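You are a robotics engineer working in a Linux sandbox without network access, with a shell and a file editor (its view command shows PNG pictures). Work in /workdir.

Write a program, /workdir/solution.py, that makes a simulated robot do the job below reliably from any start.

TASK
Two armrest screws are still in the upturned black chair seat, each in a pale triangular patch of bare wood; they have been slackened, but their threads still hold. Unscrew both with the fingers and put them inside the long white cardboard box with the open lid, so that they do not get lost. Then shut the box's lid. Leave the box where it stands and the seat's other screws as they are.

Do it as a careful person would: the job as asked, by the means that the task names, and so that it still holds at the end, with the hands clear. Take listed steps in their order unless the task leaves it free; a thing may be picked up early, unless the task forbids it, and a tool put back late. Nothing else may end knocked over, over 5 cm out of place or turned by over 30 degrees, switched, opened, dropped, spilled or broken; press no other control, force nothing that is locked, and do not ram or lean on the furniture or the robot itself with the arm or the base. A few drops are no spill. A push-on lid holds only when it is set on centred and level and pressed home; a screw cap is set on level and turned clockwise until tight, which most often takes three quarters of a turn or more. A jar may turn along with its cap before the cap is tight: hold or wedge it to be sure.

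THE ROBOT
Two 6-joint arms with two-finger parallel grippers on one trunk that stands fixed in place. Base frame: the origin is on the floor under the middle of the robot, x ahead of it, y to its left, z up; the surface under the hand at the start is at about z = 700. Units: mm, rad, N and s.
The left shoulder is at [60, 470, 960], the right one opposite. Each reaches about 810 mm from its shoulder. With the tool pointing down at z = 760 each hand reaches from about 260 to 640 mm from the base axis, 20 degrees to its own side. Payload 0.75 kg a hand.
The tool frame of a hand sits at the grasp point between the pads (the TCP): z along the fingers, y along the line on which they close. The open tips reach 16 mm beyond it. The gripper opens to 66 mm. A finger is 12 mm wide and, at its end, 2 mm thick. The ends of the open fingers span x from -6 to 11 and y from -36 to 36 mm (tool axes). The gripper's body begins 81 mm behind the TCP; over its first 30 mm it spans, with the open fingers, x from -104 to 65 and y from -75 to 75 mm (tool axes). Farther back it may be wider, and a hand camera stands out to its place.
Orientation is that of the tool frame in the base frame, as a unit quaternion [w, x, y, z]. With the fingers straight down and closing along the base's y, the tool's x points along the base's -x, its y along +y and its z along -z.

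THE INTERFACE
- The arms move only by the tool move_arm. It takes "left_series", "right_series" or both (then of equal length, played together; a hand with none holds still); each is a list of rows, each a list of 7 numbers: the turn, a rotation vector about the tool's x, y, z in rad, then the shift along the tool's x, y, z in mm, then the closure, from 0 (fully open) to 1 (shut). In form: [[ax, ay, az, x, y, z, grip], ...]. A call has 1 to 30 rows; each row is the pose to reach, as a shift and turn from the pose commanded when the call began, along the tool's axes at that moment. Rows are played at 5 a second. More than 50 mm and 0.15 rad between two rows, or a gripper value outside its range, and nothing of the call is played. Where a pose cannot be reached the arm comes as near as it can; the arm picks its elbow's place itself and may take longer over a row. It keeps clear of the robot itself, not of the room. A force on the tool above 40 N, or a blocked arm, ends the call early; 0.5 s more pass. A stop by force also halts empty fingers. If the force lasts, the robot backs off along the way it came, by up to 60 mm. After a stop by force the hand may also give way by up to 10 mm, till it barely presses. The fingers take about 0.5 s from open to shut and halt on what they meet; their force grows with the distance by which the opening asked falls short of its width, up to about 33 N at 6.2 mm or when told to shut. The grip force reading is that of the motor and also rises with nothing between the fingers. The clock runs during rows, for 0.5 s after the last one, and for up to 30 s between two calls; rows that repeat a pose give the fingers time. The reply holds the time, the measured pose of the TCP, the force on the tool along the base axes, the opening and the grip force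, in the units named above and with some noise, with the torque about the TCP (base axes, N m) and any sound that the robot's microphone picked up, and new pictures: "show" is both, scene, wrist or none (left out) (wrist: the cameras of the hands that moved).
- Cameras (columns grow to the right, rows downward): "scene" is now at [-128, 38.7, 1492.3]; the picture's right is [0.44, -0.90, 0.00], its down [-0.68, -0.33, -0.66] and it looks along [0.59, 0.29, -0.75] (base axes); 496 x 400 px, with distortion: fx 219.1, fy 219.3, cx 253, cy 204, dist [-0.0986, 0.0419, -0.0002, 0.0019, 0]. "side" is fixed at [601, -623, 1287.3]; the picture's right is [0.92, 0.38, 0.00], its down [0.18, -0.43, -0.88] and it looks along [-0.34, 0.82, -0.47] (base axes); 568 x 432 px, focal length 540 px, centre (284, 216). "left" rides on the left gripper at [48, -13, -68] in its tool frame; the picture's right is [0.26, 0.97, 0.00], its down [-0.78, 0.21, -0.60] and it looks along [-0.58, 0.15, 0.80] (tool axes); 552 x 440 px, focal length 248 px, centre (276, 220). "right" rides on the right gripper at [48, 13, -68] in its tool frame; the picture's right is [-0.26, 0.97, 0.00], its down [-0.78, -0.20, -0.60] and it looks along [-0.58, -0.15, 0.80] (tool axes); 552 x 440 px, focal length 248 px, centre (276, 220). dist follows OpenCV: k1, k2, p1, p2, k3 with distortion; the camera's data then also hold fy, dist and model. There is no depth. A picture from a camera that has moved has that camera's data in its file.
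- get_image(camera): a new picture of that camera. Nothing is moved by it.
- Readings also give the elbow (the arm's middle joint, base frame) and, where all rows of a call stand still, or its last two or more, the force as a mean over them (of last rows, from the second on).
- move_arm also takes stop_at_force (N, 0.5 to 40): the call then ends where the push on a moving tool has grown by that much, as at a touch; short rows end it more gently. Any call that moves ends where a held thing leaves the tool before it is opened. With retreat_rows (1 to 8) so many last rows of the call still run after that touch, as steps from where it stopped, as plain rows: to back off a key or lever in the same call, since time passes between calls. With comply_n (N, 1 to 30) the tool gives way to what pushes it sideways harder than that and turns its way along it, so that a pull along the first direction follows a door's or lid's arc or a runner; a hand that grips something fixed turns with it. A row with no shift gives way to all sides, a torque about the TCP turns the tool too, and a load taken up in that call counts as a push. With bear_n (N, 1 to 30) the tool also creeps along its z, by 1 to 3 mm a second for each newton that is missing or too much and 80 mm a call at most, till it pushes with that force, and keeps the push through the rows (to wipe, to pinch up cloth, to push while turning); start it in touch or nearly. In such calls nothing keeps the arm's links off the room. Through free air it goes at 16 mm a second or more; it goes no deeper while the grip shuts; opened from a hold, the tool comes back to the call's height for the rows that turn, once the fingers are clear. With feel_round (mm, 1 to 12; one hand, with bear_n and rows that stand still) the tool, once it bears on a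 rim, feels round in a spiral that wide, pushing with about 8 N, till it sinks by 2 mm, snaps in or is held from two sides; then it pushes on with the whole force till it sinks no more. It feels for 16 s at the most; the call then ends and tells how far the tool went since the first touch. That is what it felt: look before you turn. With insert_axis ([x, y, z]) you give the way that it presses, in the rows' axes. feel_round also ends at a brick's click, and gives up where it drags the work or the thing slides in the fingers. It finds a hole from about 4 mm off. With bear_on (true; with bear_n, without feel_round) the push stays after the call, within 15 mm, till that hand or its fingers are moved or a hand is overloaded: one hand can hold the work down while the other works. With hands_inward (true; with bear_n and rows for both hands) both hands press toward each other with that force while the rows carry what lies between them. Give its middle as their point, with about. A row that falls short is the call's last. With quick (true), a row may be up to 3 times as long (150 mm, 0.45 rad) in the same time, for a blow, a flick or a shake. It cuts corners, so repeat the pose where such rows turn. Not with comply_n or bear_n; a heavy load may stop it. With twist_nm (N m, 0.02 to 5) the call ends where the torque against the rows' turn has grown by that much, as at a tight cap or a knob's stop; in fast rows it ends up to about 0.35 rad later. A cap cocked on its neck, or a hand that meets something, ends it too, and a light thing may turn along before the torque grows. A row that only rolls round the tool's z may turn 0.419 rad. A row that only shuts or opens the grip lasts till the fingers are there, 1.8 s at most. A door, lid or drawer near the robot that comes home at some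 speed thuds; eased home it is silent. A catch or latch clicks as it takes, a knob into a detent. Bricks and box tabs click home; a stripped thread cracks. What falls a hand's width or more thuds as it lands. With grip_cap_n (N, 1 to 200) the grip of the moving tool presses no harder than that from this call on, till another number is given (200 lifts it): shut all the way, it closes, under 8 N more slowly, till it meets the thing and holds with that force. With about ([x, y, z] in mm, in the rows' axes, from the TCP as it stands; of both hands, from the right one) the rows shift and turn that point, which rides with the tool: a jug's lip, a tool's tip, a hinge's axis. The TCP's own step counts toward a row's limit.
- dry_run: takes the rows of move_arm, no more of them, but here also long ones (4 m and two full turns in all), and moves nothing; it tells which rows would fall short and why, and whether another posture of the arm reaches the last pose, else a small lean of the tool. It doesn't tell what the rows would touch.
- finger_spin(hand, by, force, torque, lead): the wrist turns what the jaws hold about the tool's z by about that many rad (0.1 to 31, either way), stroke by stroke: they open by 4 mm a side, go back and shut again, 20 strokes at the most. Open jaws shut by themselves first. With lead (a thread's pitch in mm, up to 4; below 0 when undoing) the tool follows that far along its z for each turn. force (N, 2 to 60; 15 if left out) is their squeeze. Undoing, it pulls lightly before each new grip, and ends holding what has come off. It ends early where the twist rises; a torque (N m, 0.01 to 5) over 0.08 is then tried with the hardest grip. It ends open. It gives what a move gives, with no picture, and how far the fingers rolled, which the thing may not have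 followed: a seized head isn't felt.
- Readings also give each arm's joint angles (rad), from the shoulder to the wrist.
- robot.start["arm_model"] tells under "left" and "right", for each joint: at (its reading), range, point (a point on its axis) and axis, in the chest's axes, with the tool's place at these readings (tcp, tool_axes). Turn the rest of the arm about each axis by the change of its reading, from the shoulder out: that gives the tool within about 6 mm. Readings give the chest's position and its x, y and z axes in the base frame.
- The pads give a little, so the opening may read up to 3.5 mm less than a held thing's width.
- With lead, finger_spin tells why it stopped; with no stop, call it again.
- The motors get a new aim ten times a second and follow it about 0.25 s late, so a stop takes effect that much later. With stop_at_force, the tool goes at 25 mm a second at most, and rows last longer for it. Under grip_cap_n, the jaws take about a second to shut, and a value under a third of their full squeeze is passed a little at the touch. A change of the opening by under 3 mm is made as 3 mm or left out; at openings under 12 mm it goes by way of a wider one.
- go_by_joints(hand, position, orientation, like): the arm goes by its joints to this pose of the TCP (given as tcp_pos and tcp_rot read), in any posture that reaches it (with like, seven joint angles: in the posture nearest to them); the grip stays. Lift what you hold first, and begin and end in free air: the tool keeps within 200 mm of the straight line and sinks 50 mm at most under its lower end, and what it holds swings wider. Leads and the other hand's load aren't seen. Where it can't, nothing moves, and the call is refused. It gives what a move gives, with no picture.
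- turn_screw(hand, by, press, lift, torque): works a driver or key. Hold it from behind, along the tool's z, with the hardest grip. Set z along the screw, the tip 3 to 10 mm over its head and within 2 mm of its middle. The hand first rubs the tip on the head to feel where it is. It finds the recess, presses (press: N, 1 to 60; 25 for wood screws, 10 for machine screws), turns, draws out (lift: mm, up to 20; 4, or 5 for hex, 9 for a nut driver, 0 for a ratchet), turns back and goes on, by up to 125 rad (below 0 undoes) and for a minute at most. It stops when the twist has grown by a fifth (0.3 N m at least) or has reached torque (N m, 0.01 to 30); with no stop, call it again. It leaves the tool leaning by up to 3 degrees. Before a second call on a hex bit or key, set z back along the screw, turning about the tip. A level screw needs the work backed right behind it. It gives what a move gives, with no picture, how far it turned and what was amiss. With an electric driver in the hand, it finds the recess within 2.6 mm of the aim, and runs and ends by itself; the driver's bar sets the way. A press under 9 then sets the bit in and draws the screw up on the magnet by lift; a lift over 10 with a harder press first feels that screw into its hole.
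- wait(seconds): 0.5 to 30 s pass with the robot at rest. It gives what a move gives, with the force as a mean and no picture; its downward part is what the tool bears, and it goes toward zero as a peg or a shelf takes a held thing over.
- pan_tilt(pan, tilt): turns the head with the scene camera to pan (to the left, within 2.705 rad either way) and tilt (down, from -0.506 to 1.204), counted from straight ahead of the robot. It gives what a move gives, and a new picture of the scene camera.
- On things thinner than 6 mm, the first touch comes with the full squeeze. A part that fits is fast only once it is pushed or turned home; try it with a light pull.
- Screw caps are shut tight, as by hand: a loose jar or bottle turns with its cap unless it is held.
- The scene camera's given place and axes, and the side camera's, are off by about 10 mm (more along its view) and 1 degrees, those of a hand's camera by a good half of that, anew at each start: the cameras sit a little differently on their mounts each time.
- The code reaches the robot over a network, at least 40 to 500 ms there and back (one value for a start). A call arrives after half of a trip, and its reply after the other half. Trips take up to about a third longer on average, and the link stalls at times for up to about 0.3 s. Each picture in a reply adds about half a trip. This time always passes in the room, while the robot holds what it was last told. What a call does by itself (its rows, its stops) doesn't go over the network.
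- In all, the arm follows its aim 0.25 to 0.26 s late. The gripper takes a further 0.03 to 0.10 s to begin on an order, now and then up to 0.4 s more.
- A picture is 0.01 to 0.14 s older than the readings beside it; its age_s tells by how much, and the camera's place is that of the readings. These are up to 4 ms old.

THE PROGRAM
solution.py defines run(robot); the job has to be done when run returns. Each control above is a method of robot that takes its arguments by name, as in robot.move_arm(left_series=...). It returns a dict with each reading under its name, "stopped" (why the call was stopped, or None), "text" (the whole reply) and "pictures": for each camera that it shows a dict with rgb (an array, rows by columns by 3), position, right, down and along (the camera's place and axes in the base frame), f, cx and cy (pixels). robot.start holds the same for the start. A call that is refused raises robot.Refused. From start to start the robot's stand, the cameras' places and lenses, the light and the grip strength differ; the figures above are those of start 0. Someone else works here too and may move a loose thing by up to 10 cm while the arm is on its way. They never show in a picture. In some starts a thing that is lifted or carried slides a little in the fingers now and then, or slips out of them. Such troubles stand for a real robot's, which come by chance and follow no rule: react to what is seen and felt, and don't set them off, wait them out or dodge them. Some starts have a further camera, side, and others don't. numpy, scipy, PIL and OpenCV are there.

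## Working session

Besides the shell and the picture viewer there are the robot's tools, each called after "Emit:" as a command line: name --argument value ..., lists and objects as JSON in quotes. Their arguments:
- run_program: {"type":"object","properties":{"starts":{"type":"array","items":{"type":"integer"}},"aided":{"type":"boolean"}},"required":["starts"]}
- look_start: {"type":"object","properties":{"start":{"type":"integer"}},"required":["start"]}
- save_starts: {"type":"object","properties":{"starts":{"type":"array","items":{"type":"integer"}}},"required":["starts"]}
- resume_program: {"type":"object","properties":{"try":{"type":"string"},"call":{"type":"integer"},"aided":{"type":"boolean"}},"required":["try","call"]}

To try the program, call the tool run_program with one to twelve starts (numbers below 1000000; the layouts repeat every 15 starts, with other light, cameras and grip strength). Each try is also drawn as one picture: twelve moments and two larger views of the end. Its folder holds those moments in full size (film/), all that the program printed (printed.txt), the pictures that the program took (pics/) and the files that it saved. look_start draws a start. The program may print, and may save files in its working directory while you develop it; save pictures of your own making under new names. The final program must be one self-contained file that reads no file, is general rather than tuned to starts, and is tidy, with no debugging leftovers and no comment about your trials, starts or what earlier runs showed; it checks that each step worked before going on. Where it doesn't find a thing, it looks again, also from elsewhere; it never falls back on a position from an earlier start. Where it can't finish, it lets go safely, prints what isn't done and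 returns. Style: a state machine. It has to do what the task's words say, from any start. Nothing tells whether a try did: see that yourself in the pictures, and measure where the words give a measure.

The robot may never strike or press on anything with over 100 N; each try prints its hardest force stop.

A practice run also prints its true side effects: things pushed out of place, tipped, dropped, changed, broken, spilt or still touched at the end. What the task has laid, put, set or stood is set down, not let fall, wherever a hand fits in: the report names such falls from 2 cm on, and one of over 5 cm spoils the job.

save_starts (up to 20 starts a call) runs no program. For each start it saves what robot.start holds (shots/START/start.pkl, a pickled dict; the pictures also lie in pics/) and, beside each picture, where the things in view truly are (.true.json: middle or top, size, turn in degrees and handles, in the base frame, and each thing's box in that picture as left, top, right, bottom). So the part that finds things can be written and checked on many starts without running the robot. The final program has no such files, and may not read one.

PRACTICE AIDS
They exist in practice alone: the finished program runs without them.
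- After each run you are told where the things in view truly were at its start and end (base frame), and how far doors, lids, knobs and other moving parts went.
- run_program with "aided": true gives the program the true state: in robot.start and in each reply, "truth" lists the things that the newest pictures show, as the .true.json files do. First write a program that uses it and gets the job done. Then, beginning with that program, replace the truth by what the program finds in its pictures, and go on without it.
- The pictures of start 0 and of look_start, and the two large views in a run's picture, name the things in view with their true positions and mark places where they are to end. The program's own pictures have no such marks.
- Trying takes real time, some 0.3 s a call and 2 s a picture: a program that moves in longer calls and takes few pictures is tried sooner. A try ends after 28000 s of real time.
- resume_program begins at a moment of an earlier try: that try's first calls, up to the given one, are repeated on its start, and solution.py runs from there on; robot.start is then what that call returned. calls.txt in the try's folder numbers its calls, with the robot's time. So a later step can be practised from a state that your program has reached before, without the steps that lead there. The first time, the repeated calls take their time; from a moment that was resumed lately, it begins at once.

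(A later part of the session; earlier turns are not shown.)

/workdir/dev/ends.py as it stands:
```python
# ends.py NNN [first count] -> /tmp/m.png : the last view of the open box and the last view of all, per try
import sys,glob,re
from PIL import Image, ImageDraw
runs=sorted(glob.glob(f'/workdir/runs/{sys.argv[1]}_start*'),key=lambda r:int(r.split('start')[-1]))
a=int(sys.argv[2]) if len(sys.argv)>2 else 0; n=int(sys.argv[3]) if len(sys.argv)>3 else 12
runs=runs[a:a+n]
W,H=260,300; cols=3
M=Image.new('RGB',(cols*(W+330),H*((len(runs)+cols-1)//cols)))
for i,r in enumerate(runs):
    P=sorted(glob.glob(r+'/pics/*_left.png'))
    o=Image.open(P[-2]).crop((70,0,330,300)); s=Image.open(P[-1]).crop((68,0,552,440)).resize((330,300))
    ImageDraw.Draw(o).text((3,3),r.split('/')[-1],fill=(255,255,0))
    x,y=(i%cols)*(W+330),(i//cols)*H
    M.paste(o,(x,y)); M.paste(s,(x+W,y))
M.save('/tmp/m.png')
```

View /tmp/m.png

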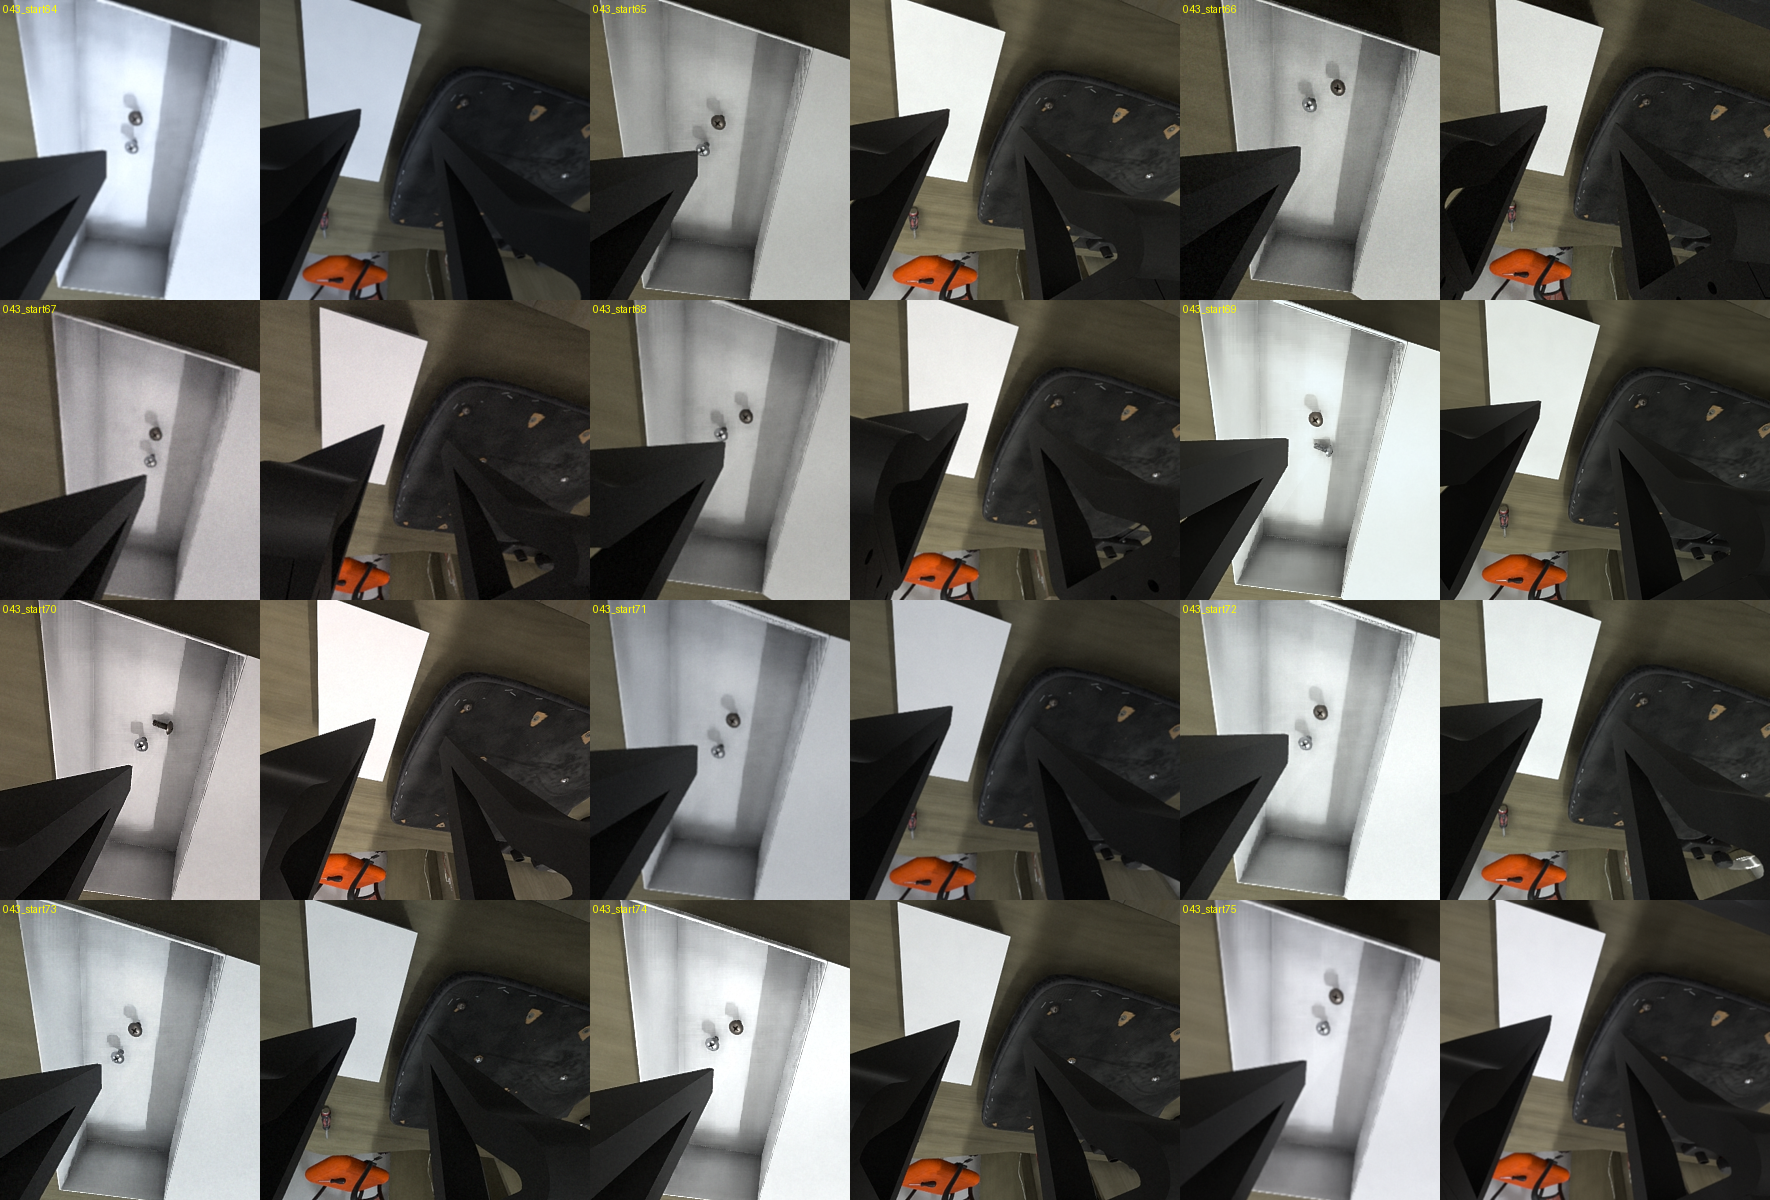

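```bash
cd /workdir; md5sum solution.py
```

```text
a16ff6abca568084a70e5ae199b7db73  solution.py
```

Emit:
run_program --starts '[1083,20471,35519,77702,104729,250006,318311,482913,577215,693147,812345,999983]'

```text
start 1083: the program ran to its end; ended at 276 s after 134 calls; force stops 0; side effects: none; picture: runs/044_start1083/film.png
truly, at the start (base frame, mm): chair seat middle [462.0, 246.0, 728.0], turned -90.0 degrees; long white box lid middle [350.0, 29.0, 814.0], turned to 150.0 degrees (shut 0.0, open 150.0); armrest screw middle [287.0, 195.0, 762.0], turned -90.0 degrees; corner screw middle [300.0, 76.0, 750.0], turned -90.0 degrees; plate screw middle [393.0, 160.0, 750.0], turned -90.0 degrees; long white box middle [350.0, -80.0, 742.0], turned 0.0 degrees; armrest screw middle [287.0, 310.0, 762.0], turned -90.0 degrees; plate screw middle [535.0, 160.0, 750.0], turned -90.0 degrees; plate screw middle [393.0, 365.0, 750.0], turned -90.0 degrees
truly, at the end (base frame, mm): chair seat middle [462.0, 246.0, 728.0], turned -90.0 degrees; long white box lid middle [350.0, -84.0, 785.0], turned to -0.0 degrees (shut 0.0, open 150.0); corner screw middle [299.0, 76.0, 750.0], turned -90.0 degrees; plate screw middle [534.0, 160.0, 750.0], turned -90.0 degrees; plate screw middle [392.0, 365.0, 750.0], turned -90.0 degrees; long white box middle [350.0, -82.0, 742.0], turned 0.0 degrees; armrest screw middle [270.0, -78.0, 714.0], turned 107.0 degrees
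truly, parts that move: long white box lid turns from 0 (shut) to 150 (open) degrees: 150 at the start, -0 to 150 on the way, -0 at the end; tilt lock lever slides from 0 (shut) to 20 (open) mm: 0 at the start, 0 to 0 on the way, 0 at the end

start 20471: the program ran to its end; ended at 264 s after 137 calls; force stops 0; side effects: none; picture: runs/044_start20471/film.png
truly, at the start (base frame, mm): chair seat middle [513.0, 296.0, 728.0], turned -90.0 degrees; long white box lid middle [400.0, 79.0, 814.0], turned to 150.0 degrees (shut 0.0, open 150.0); long white box middle [400.0, -30.0, 742.0], turned 0.0 degrees; corner screw middle [350.0, 126.0, 750.0], turned -90.0 degrees; armrest screw middle [337.0, 245.0, 762.0], turned -90.0 degrees; plate screw middle [443.0, 210.0, 750.0], turned -90.0 degrees; armrest screw middle [337.0, 360.0, 762.0], turned -90.0 degrees; plate screw middle [585.0, 210.0, 750.0], turned -90.0 degrees; plate screw middle [443.0, 415.0, 750.0], turned -90.0 degrees
truly, at the end (base frame, mm): chair seat middle [512.0, 296.0, 728.0], turned -90.0 degrees; long white box lid middle [400.0, -32.0, 785.0], turned to -0.0 degrees (shut 0.0, open 150.0); corner screw middle [350.0, 126.0, 750.0], turned -90.0 degrees; plate screw middle [443.0, 210.0, 750.0], turned -90.0 degrees; long white box middle [400.0, -30.0, 742.0], turned 0.0 degrees; armrest screw middle [354.0, -24.0, 709.0], turned 142.0 degrees; plate screw middle [442.0, 415.0, 750.0], turned -90.0 degrees; plate screw middle [585.0, 210.0, 750.0], turned -90.0 degrees; armrest screw middle [378.0, -47.0, 714.0], turned 109.0 degrees
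truly, parts that move: long white box lid turns from 0 (shut) to 150 (open) degrees: 150 at the start, -0 to 150 on the way, -0 at the end; tilt lock lever slides from 0 (shut) to 20 (open) mm: 0 at the start, 0 to 0 on the way, 0 at the end

start 35519: the program ran to its end; ended at 249 s after 134 calls; force stops 0; side effects: none; picture: runs/044_start35519/film.png
truly, at the start (base frame, mm): chair seat middle [512.0, 296.0, 728.0], turned -90.0 degrees; long white box lid middle [400.0, 79.0, 814.0], turned to 150.0 degrees (shut 0.0, open 150.0); armrest screw middle [337.0, 245.0, 762.0], turned -90.0 degrees; corner screw middle [350.0, 126.0, 750.0], turned -90.0 degrees; plate screw middle [443.0, 210.0, 750.0], turned -90.0 degrees; long white box middle [400.0, -30.0, 742.0], turned 0.0 degrees; armrest screw middle [337.0, 360.0, 762.0], turned -90.0 degrees; plate screw middle [443.0, 415.0, 750.0], turned -90.0 degrees; plate screw middle [585.0, 210.0, 750.0], turned -90.0 degrees; plate screw middle [585.0, 415.0, 750.0], turned -90.0 degrees
truly, at the end (base frame, mm): chair seat middle [512.0, 296.0, 728.0], turned -90.0 degrees; long white box lid middle [400.0, -36.0, 785.0], turned to -0.0 degrees (shut 0.0, open 150.0); corner screw middle [350.0, 126.0, 750.0], turned -90.0 degrees; plate screw middle [443.0, 415.0, 750.0], turned -90.0 degrees; plate screw middle [585.0, 210.0, 750.0], turned -90.0 degrees; long white box middle [400.0, -34.0, 742.0], turned 0.0 degrees; armrest screw middle [347.0, -35.0, 714.0], turned 48.0 degrees; armrest screw middle [370.0, -54.0, 714.0], turned 114.0 degrees; plate screw middle [585.0, 415.0, 750.0], turned -90.0 degrees
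truly, parts that move: long white box lid turns from 0 (shut) to 150 (open) degrees: 150 at the start, -0 to 150 on the way, -0 at the end; tilt lock lever slides from 0 (shut) to 20 (open) mm: 0 at the start, 0 to 0 on the way, 0 at the end

start 77702: the program ran to its end; ended at 252 s after 136 calls; force stops 0; side effects: none; picture: runs/044_start77702/film.png
truly, at the start (base frame, mm): chair seat middle [513.0, 296.0, 728.0], turned -90.0 degrees; long white box lid middle [400.0, 79.0, 814.0], turned to 150.0 degrees (shut 0.0, open 150.0); long white box middle [400.0, -30.0, 742.0], turned 0.0 degrees; armrest screw middle [337.0, 245.0, 762.0], turned -90.0 degrees; corner screw middle [350.0, 126.0, 750.0], turned -90.0 degrees; plate screw middle [443.0, 210.0, 750.0], turned -90.0 degrees; armrest screw middle [337.0, 360.0, 762.0], turned -90.0 degrees; plate screw middle [443.0, 415.0, 750.0], turned -90.0 degrees
truly, at the end (base frame, mm): chair seat middle [513.0, 296.0, 728.0], turned -90.0 degrees; long white box lid middle [400.0, -32.0, 785.0], turned to -0.0 degrees (shut 0.0, open 150.0); corner screw middle [349.0, 126.0, 750.0], turned -90.0 degrees; plate screw middle [443.0, 415.0, 750.0], turned -90.0 degrees; long white box middle [400.0, -30.0, 742.0], turned 0.0 degrees
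truly, parts that move: long white box lid turns from 0 (shut) to 150 (open) degrees: 150 at the start, -0 to 150 on the way, -0 at the end; tilt lock lever slides from 0 (shut) to 20 (open) mm: 0 at the start, 0 to 0 on the way, 0 at the end

start 104729: the program ran to its end; ended at 253 s after 135 calls; force stops 0; side effects: none; picture: runs/044_start104729/film.png
truly, at the start (base frame, mm): chair seat middle [513.0, 296.0, 728.0], turned -90.0 degrees; long white box lid middle [400.0, 79.0, 814.0], turned to 150.0 degrees (shut 0.0, open 150.0); plate screw middle [443.0, 415.0, 750.0], turned -90.0 degrees; armrest screw middle [337.0, 360.0, 762.0], turned -90.0 degrees; plate screw middle [585.0, 415.0, 750.0], turned -90.0 degrees; plate screw middle [443.0, 210.0, 750.0], turned -90.0 degrees; armrest screw middle [337.0, 245.0, 762.0], turned -90.0 degrees; plate screw middle [585.0, 210.0, 750.0], turned -90.0 degrees; long white box middle [400.0, -30.0, 742.0], turned 0.0 degrees; tilt lock lever middle [616.0, 594.0, 721.0], slid to 0.0 (shut 0.0, open 20.0)
truly, at the end (base frame, mm): chair seat middle [513.0, 296.0, 728.0], turned -90.0 degrees; long white box lid middle [400.0, -36.0, 785.0], turned to -0.0 degrees (shut 0.0, open 150.0); plate screw middle [443.0, 415.0, 750.0], turned -90.0 degrees; plate screw middle [443.0, 210.0, 750.0], turned -90.0 degrees; plate screw middle [585.0, 415.0, 750.0], turned -90.0 degrees; plate screw middle [585.0, 210.0, 750.0], turned -90.0 degrees; corner screw middle [349.0, 126.0, 750.0], turned -90.0 degrees; tilt lock lever middle [616.0, 594.0, 721.0], slid to 0.0 (shut 0.0, open 20.0)
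truly, parts that move: long white box lid turns from 0 (shut) to 150 (open) degrees: 150 at the start, -0 to 150 on the way, -0 at the end; tilt lock lever slides from 0 (shut) to 20 (open) mm: 0 at the start, 0 to 0 on the way, 0 at the end

start 250006: the program ran to its end; ended at 218 s after 137 calls; force stops 0; side effects: none; picture: runs/044_start250006/film.png
truly, at the start (base frame, mm): chair seat middle [513.0, 346.0, 728.0], turned -90.0 degrees; long white box lid middle [400.0, 129.0, 814.0], turned to 150.0 degrees (shut 0.0, open 150.0); long white box middle [400.0, 20.0, 742.0], turned 0.0 degrees; armrest screw middle [337.0, 295.0, 762.0], turned -90.0 degrees; corner screw middle [350.0, 176.0, 750.0], turned -90.0 degrees; plate screw middle [443.0, 260.0, 750.0], turned -90.0 degrees; armrest screw middle [337.0, 410.0, 762.0], turned -90.0 degrees; plate screw middle [443.0, 465.0, 750.0], turned -90.0 degrees; plate screw middle [585.0, 260.0, 750.0], turned -90.0 degrees
truly, at the end (base frame, mm): chair seat middle [513.0, 346.0, 728.0], turned -90.0 degrees; long white box lid middle [400.0, 18.0, 785.0], turned to -0.0 degrees (shut 0.0, open 150.0); plate screw middle [443.0, 260.0, 750.0], turned -90.0 degrees; corner screw middle [350.0, 176.0, 750.0], turned -90.0 degrees; plate screw middle [443.0, 465.0, 750.0], turned -90.0 degrees; long white box middle [400.0, 20.0, 742.0], turned 0.0 degrees
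truly, parts that move: long white box lid turns from 0 (shut) to 150 (open) degrees: 150 at the start, -0 to 150 on the way, -0 at the end; tilt lock lever slides from 0 (shut) to 20 (open) mm: 0 at the start, 0 to 0 on the way, 0 at the end

start 318311: the program ran to its end; ended at 237 s after 137 calls; force stops 0; side effects: none; picture: runs/044_start318311/film.png
truly, at the start (base frame, mm): chair seat middle [512.0, 296.0, 728.0], turned -90.0 degrees; long white box lid middle [400.0, 79.0, 814.0], turned to 150.0 degrees (shut 0.0, open 150.0); long white box middle [400.0, -30.0, 742.0], turned 0.0 degrees; armrest screw middle [337.0, 245.0, 762.0], turned -90.0 degrees; corner screw middle [350.0, 126.0, 750.0], turned -90.0 degrees; armrest screw middle [337.0, 360.0, 762.0], turned -90.0 degrees; plate screw middle [443.0, 210.0, 750.0], turned -90.0 degrees; plate screw middle [585.0, 210.0, 750.0], turned -90.0 degrees
truly, at the end (base frame, mm): chair seat middle [512.0, 296.0, 728.0], turned -90.0 degrees; long white box lid middle [400.0, -32.0, 785.0], turned to -0.0 degrees (shut 0.0, open 150.0); corner screw middle [350.0, 126.0, 750.0], turned -90.0 degrees; plate screw middle [442.0, 415.0, 750.0], turned -90.0 degrees; plate screw middle [585.0, 210.0, 750.0], turned -90.0 degrees; long white box middle [400.0, -30.0, 742.0], turned 0.0 degrees; armrest screw middle [355.0, -32.0, 714.0], turned 82.0 degrees
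truly, parts that move: long white box lid turns from 0 (shut) to 150 (open) degrees: 150 at the start, -0 to 150 on the way, -0 at the end; tilt lock lever slides from 0 (shut) to 20 (open) mm: 0 at the start, 0 to 0 on the way, 0 at the end

start 482913: the program ran to its end; ended at 260 s after 136 calls; force stops 0; side effects: none; picture: runs/044_start482913/film.png
truly, at the start (base frame, mm): chair seat middle [463.0, 246.0, 728.0], turned -90.0 degrees; long white box lid middle [350.0, 29.0, 814.0], turned to 150.0 degrees (shut 0.0, open 150.0); plate screw middle [393.0, 160.0, 750.0], turned -90.0 degrees; armrest screw middle [287.0, 195.0, 762.0], turned -90.0 degrees; long white box middle [350.0, -80.0, 742.0], turned 0.0 degrees; armrest screw middle [287.0, 310.0, 762.0], turned -90.0 degrees; plate screw middle [535.0, 160.0, 750.0], turned -90.0 degrees; plate screw middle [393.0, 365.0, 750.0], turned -90.0 degrees; plate screw middle [535.0, 365.0, 750.0], turned -90.0 degrees
truly, at the end (base frame, mm): chair seat middle [462.0, 246.0, 728.0], turned -90.0 degrees; long white box lid middle [350.0, -85.0, 785.0], turned to -0.0 degrees (shut 0.0, open 150.0); plate screw middle [392.0, 160.0, 750.0], turned -90.0 degrees; corner screw middle [299.0, 76.0, 750.0], turned -90.0 degrees; plate screw middle [534.0, 160.0, 750.0], turned -90.0 degrees; plate screw middle [392.0, 365.0, 750.0], turned -90.0 degrees; plate screw middle [534.0, 365.0, 750.0], turned -90.0 degrees; long white box middle [350.0, -83.0, 742.0], turned 0.0 degrees; armrest screw middle [293.0, -77.0, 714.0], turned 112.0 degrees; armrest screw middle [261.0, -72.0, 714.0], turned 107.0 degrees
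truly, parts that move: long white box lid turns from 0 (shut) to 150 (open) degrees: 150 at the start, -0 to 150 on the way, -0 at the end; tilt lock lever slides from 0 (shut) to 20 (open) mm: 0 at the start, 0 to 0 on the way, 0 at the end

start 577215: the program ran to its end; ended at 252 s after 144 calls; force stops 0; side effects: none; picture: runs/044_start577215/film.png
truly, at the start (base frame, mm): chair seat middle [462.0, 246.0, 728.0], turned -90.0 degrees; long white box lid middle [350.0, 29.0, 814.0], turned to 150.0 degrees (shut 0.0, open 150.0); armrest screw middle [287.0, 195.0, 762.0], turned -90.0 degrees; plate screw middle [393.0, 160.0, 750.0], turned -90.0 degrees; armrest screw middle [287.0, 310.0, 762.0], turned -90.0 degrees; long white box middle [350.0, -80.0, 742.0], turned 0.0 degrees; plate screw middle [393.0, 365.0, 750.0], turned -90.0 degrees; corner screw middle [300.0, 76.0, 750.0], turned -90.0 degrees; plate screw middle [535.0, 160.0, 750.0], turned -90.0 degrees; plate screw middle [535.0, 365.0, 750.0], turned -90.0 degrees
truly, at the end (base frame, mm): chair seat middle [462.0, 246.0, 728.0], turned -90.0 degrees; long white box lid middle [350.0, -82.0, 785.0], turned to -0.0 degrees (shut 0.0, open 150.0); corner screw middle [299.0, 76.0, 750.0], turned -90.0 degrees; plate screw middle [393.0, 365.0, 750.0], turned -90.0 degrees; plate screw middle [534.0, 160.0, 750.0], turned -90.0 degrees; long white box middle [350.0, -80.0, 742.0], turned 0.0 degrees; armrest screw middle [273.0, -76.0, 714.0], turned 109.0 degrees
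truly, parts that move: long white box lid turns from 0 (shut) to 150 (open) degrees: 150 at the start, -0 to 150 on the way, -0 at the end; tilt lock lever slides from 0 (shut) to 20 (open) mm: 0 at the start, 0 to 0 on the way, 0 at the end

start 693147: the program ran to its end; ended at 263 s after 132 calls; force stops 0; side effects: none; picture: runs/044_start693147/film.png
truly, at the start (base frame, mm): chair seat middle [512.0, 296.0, 728.0], turned -90.0 degrees; long white box lid middle [400.0, 79.0, 814.0], turned to 150.0 degrees (shut 0.0, open 150.0); armrest screw middle [337.0, 245.0, 762.0], turned -90.0 degrees; plate screw middle [443.0, 210.0, 750.0], turned -90.0 degrees; corner screw middle [350.0, 126.0, 750.0], turned -90.0 degrees; armrest screw middle [337.0, 360.0, 762.0], turned -90.0 degrees; long white box middle [400.0, -30.0, 742.0], turned 0.0 degrees; plate screw middle [443.0, 415.0, 750.0], turned -90.0 degrees; plate screw middle [585.0, 210.0, 750.0], turned -90.0 degrees; plate screw middle [585.0, 415.0, 750.0], turned -90.0 degrees
truly, at the end (base frame, mm): chair seat middle [512.0, 296.0, 728.0], turned -90.0 degrees; long white box lid middle [400.0, -32.0, 785.0], turned to -0.0 degrees (shut 0.0, open 150.0); plate screw middle [442.0, 210.0, 750.0], turned -90.0 degrees; corner screw middle [349.0, 126.0, 750.0], turned -90.0 degrees; plate screw middle [584.0, 210.0, 750.0], turned -90.0 degrees; plate screw middle [443.0, 415.0, 750.0], turned -90.0 degrees; long white box middle [400.0, -30.0, 742.0], turned 0.0 degrees; armrest screw middle [350.0, -28.0, 714.0], turned 124.0 degrees; armrest screw middle [369.0, -39.0, 709.0], turned 137.0 degrees; plate screw middle [585.0, 415.0, 750.0], turned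 -90.0 degrees
truly, parts that move: long white box lid turns from 0 (shut) to 150 (open) degrees: 150 at the start, -0 to 150 on the way, -0 at the end; tilt lock lever slides from 0 (shut) to 20 (open) mm: 0 at the start, 0 to 0 on the way, 0 at the end

start 812345: the program ran to its end; ended at 224 s after 144 calls; force stops 0; side effects: none; picture: runs/044_start812345/film.png
truly, at the start (base frame, mm): chair seat middle [513.0, 296.0, 728.0], turned -90.0 degrees; long white box lid middle [400.0, 79.0, 814.0], turned to 150.0 degrees (shut 0.0, open 150.0); long white box middle [400.0, -30.0, 742.0], turned 0.0 degrees; armrest screw middle [337.0, 245.0, 762.0], turned -90.0 degrees; plate screw middle [443.0, 210.0, 750.0], turned -90.0 degrees; corner screw middle [350.0, 126.0, 750.0], turned -90.0 degrees; armrest screw middle [337.0, 360.0, 762.0], turned -90.0 degrees; plate screw middle [443.0, 415.0, 750.0], turned -90.0 degrees; plate screw middle [585.0, 210.0, 750.0], turned -90.0 degrees; plate screw middle [585.0, 415.0, 750.0], turned -90.0 degrees
truly, at the end (base frame, mm): chair seat middle [512.0, 296.0, 728.0], turned -90.0 degrees; long white box lid middle [400.0, -32.0, 785.0], turned to -0.0 degrees (shut 0.0, open 150.0); corner screw middle [350.0, 126.0, 750.0], turned -90.0 degrees; plate screw middle [443.0, 415.0, 750.0], turned -90.0 degrees; plate screw middle [585.0, 210.0, 750.0], turned -90.0 degrees; long white box middle [400.0, -30.0, 742.0], turned 0.0 degrees; armrest screw middle [351.0, -38.0, 714.0], turned 70.0 degrees; armrest screw middle [379.0, -36.0, 709.0], turned 136.0 degrees; plate screw middle [585.0, 415.0, 750.0], turned -90.0 degrees
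truly, parts that move: long white box lid turns from 0 (shut) to 150 (open) degrees: 150 at the start, -0 to 150 on the way, -0 at the end; tilt lock lever slides from 0 (shut) to 20 (open) mm: 0 at the start, 0 to 0 on the way, 0 at the end

start 999983: the program ran to its end; ended at 228 s after 135 calls; force stops 0; side effects: none; picture: runs/044_start999983/film.png
truly, at the start (base frame, mm): chair seat middle [513.0, 296.0, 728.0], turned -90.0 degrees; long white box lid middle [400.0, 79.0, 814.0], turned to 150.0 degrees (shut 0.0, open 150.0); long white box middle [400.0, -30.0, 742.0], turned 0.0 degrees; corner screw middle [350.0, 126.0, 750.0], turned -90.0 degrees; armrest screw middle [337.0, 245.0, 762.0], turned -90.0 degrees; plate screw middle [443.0, 210.0, 750.0], turned -90.0 degrees; armrest screw middle [337.0, 360.0, 762.0], turned -90.0 degrees; plate screw middle [585.0, 210.0, 750.0], turned -90.0 degrees; plate screw middle [443.0, 415.0, 750.0], turned -90.0 degrees
truly, at the end (base frame, mm): chair seat middle [512.0, 296.0, 728.0], turned -90.0 degrees; long white box lid middle [400.0, -32.0, 785.0], turned to -0.0 degrees (shut 0.0, open 150.0); corner screw middle [349.0, 126.0, 750.0], turned -90.0 degrees; long white box middle [400.0, -30.0, 742.0], turned 0.0 degrees; armrest screw middle [349.0, -30.0, 714.0], turned 78.0 degrees; armrest screw middle [372.0, -47.0, 714.0], turned 110.0 degrees; plate screw middle [584.0, 210.0, 750.0], turned -90.0 degrees; plate screw middle [442.0, 415.0, 750.0], turned -90.0 degrees
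truly, parts that move: long white box lid turns from 0 (shut) to 150 (open) degrees: 150 at the start, -0 to 150 on the way, -0 at the end; tilt lock lever slides from 0 (shut) to 20 (open) mm: 0 at the start, 0 to 0 on the way, 0 at the end
```

```bash
cd /workdir && cat runs/044_*/printed.txt; python3 dev/ends.py 044; md5sum solution.py runs/044_start1083/solution.py
```

```text
a16ff6abca568084a70e5ae199b7db73  solution.py
a16ff6abca568084a70e5ae199b7db73  runs/044_start1083/solution.py
```

View /tmp/m.png

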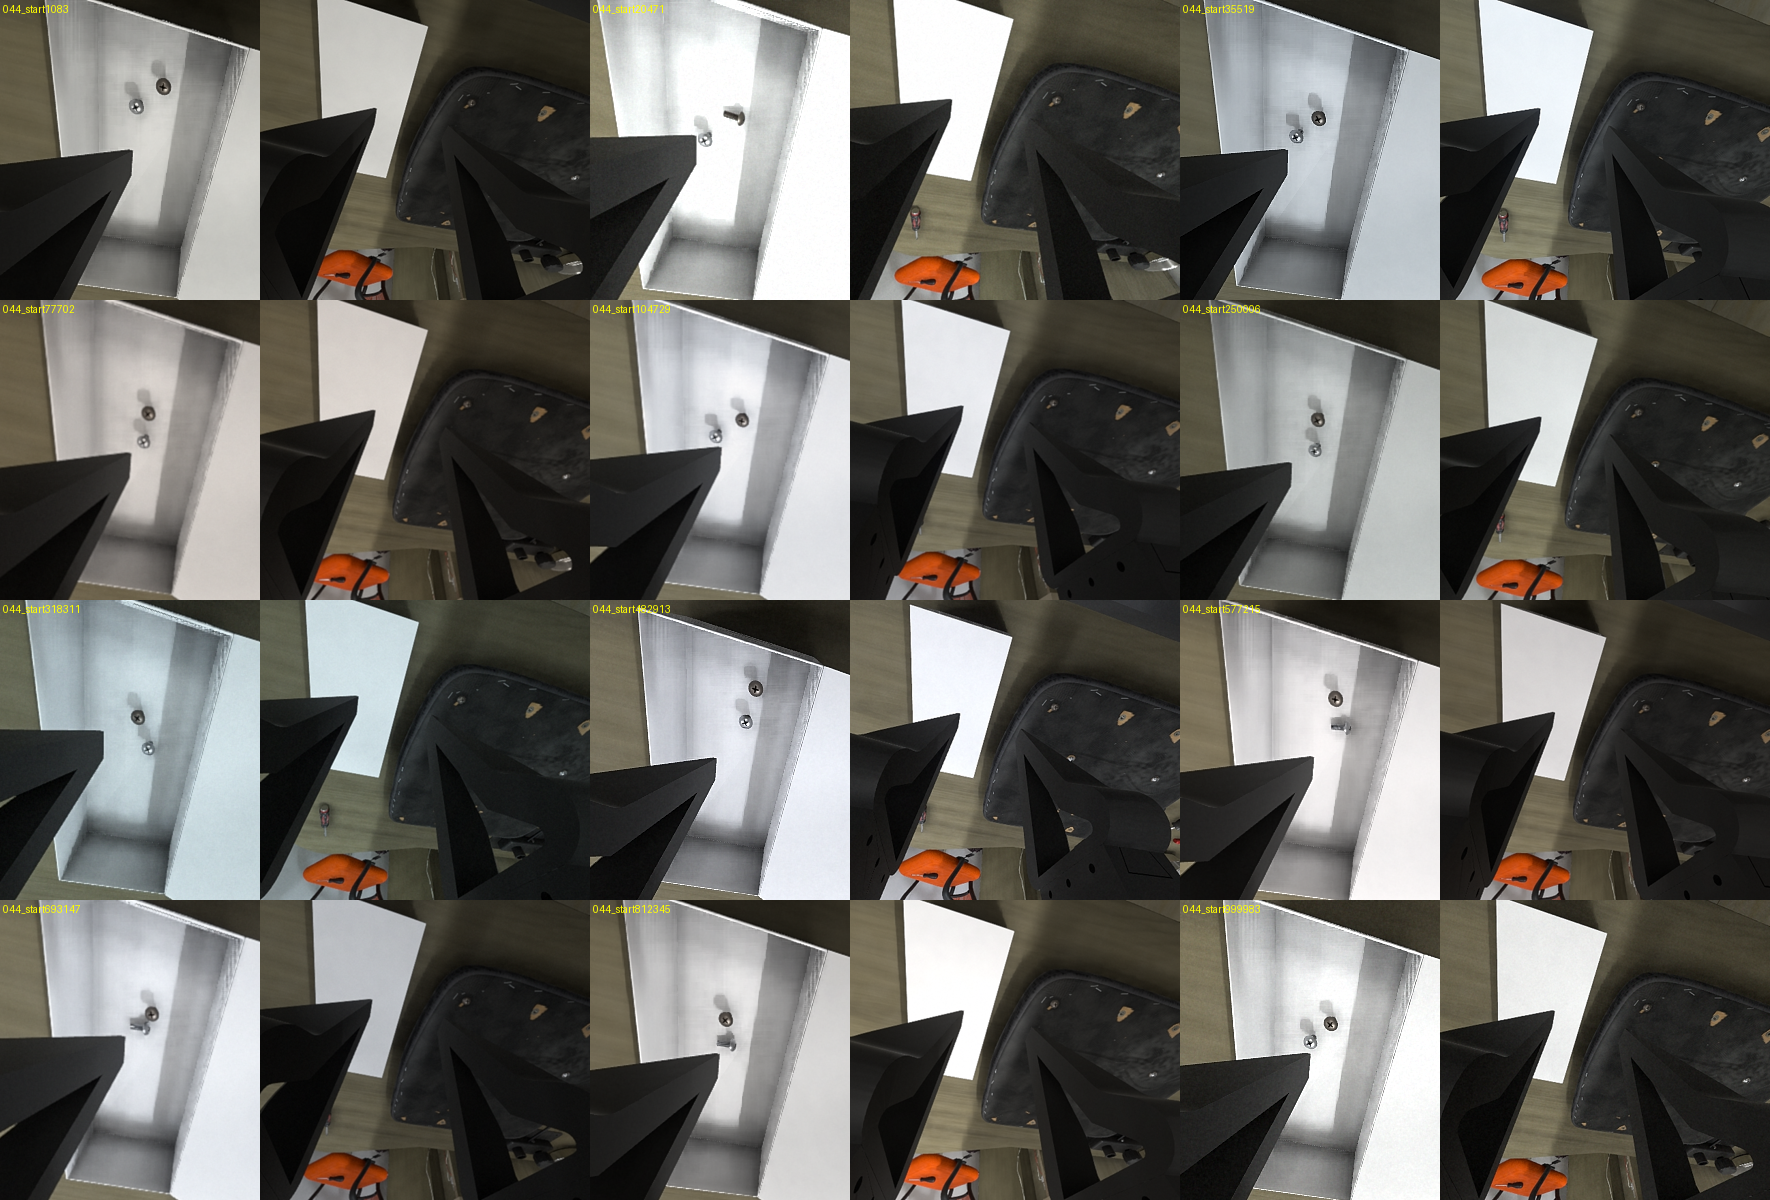

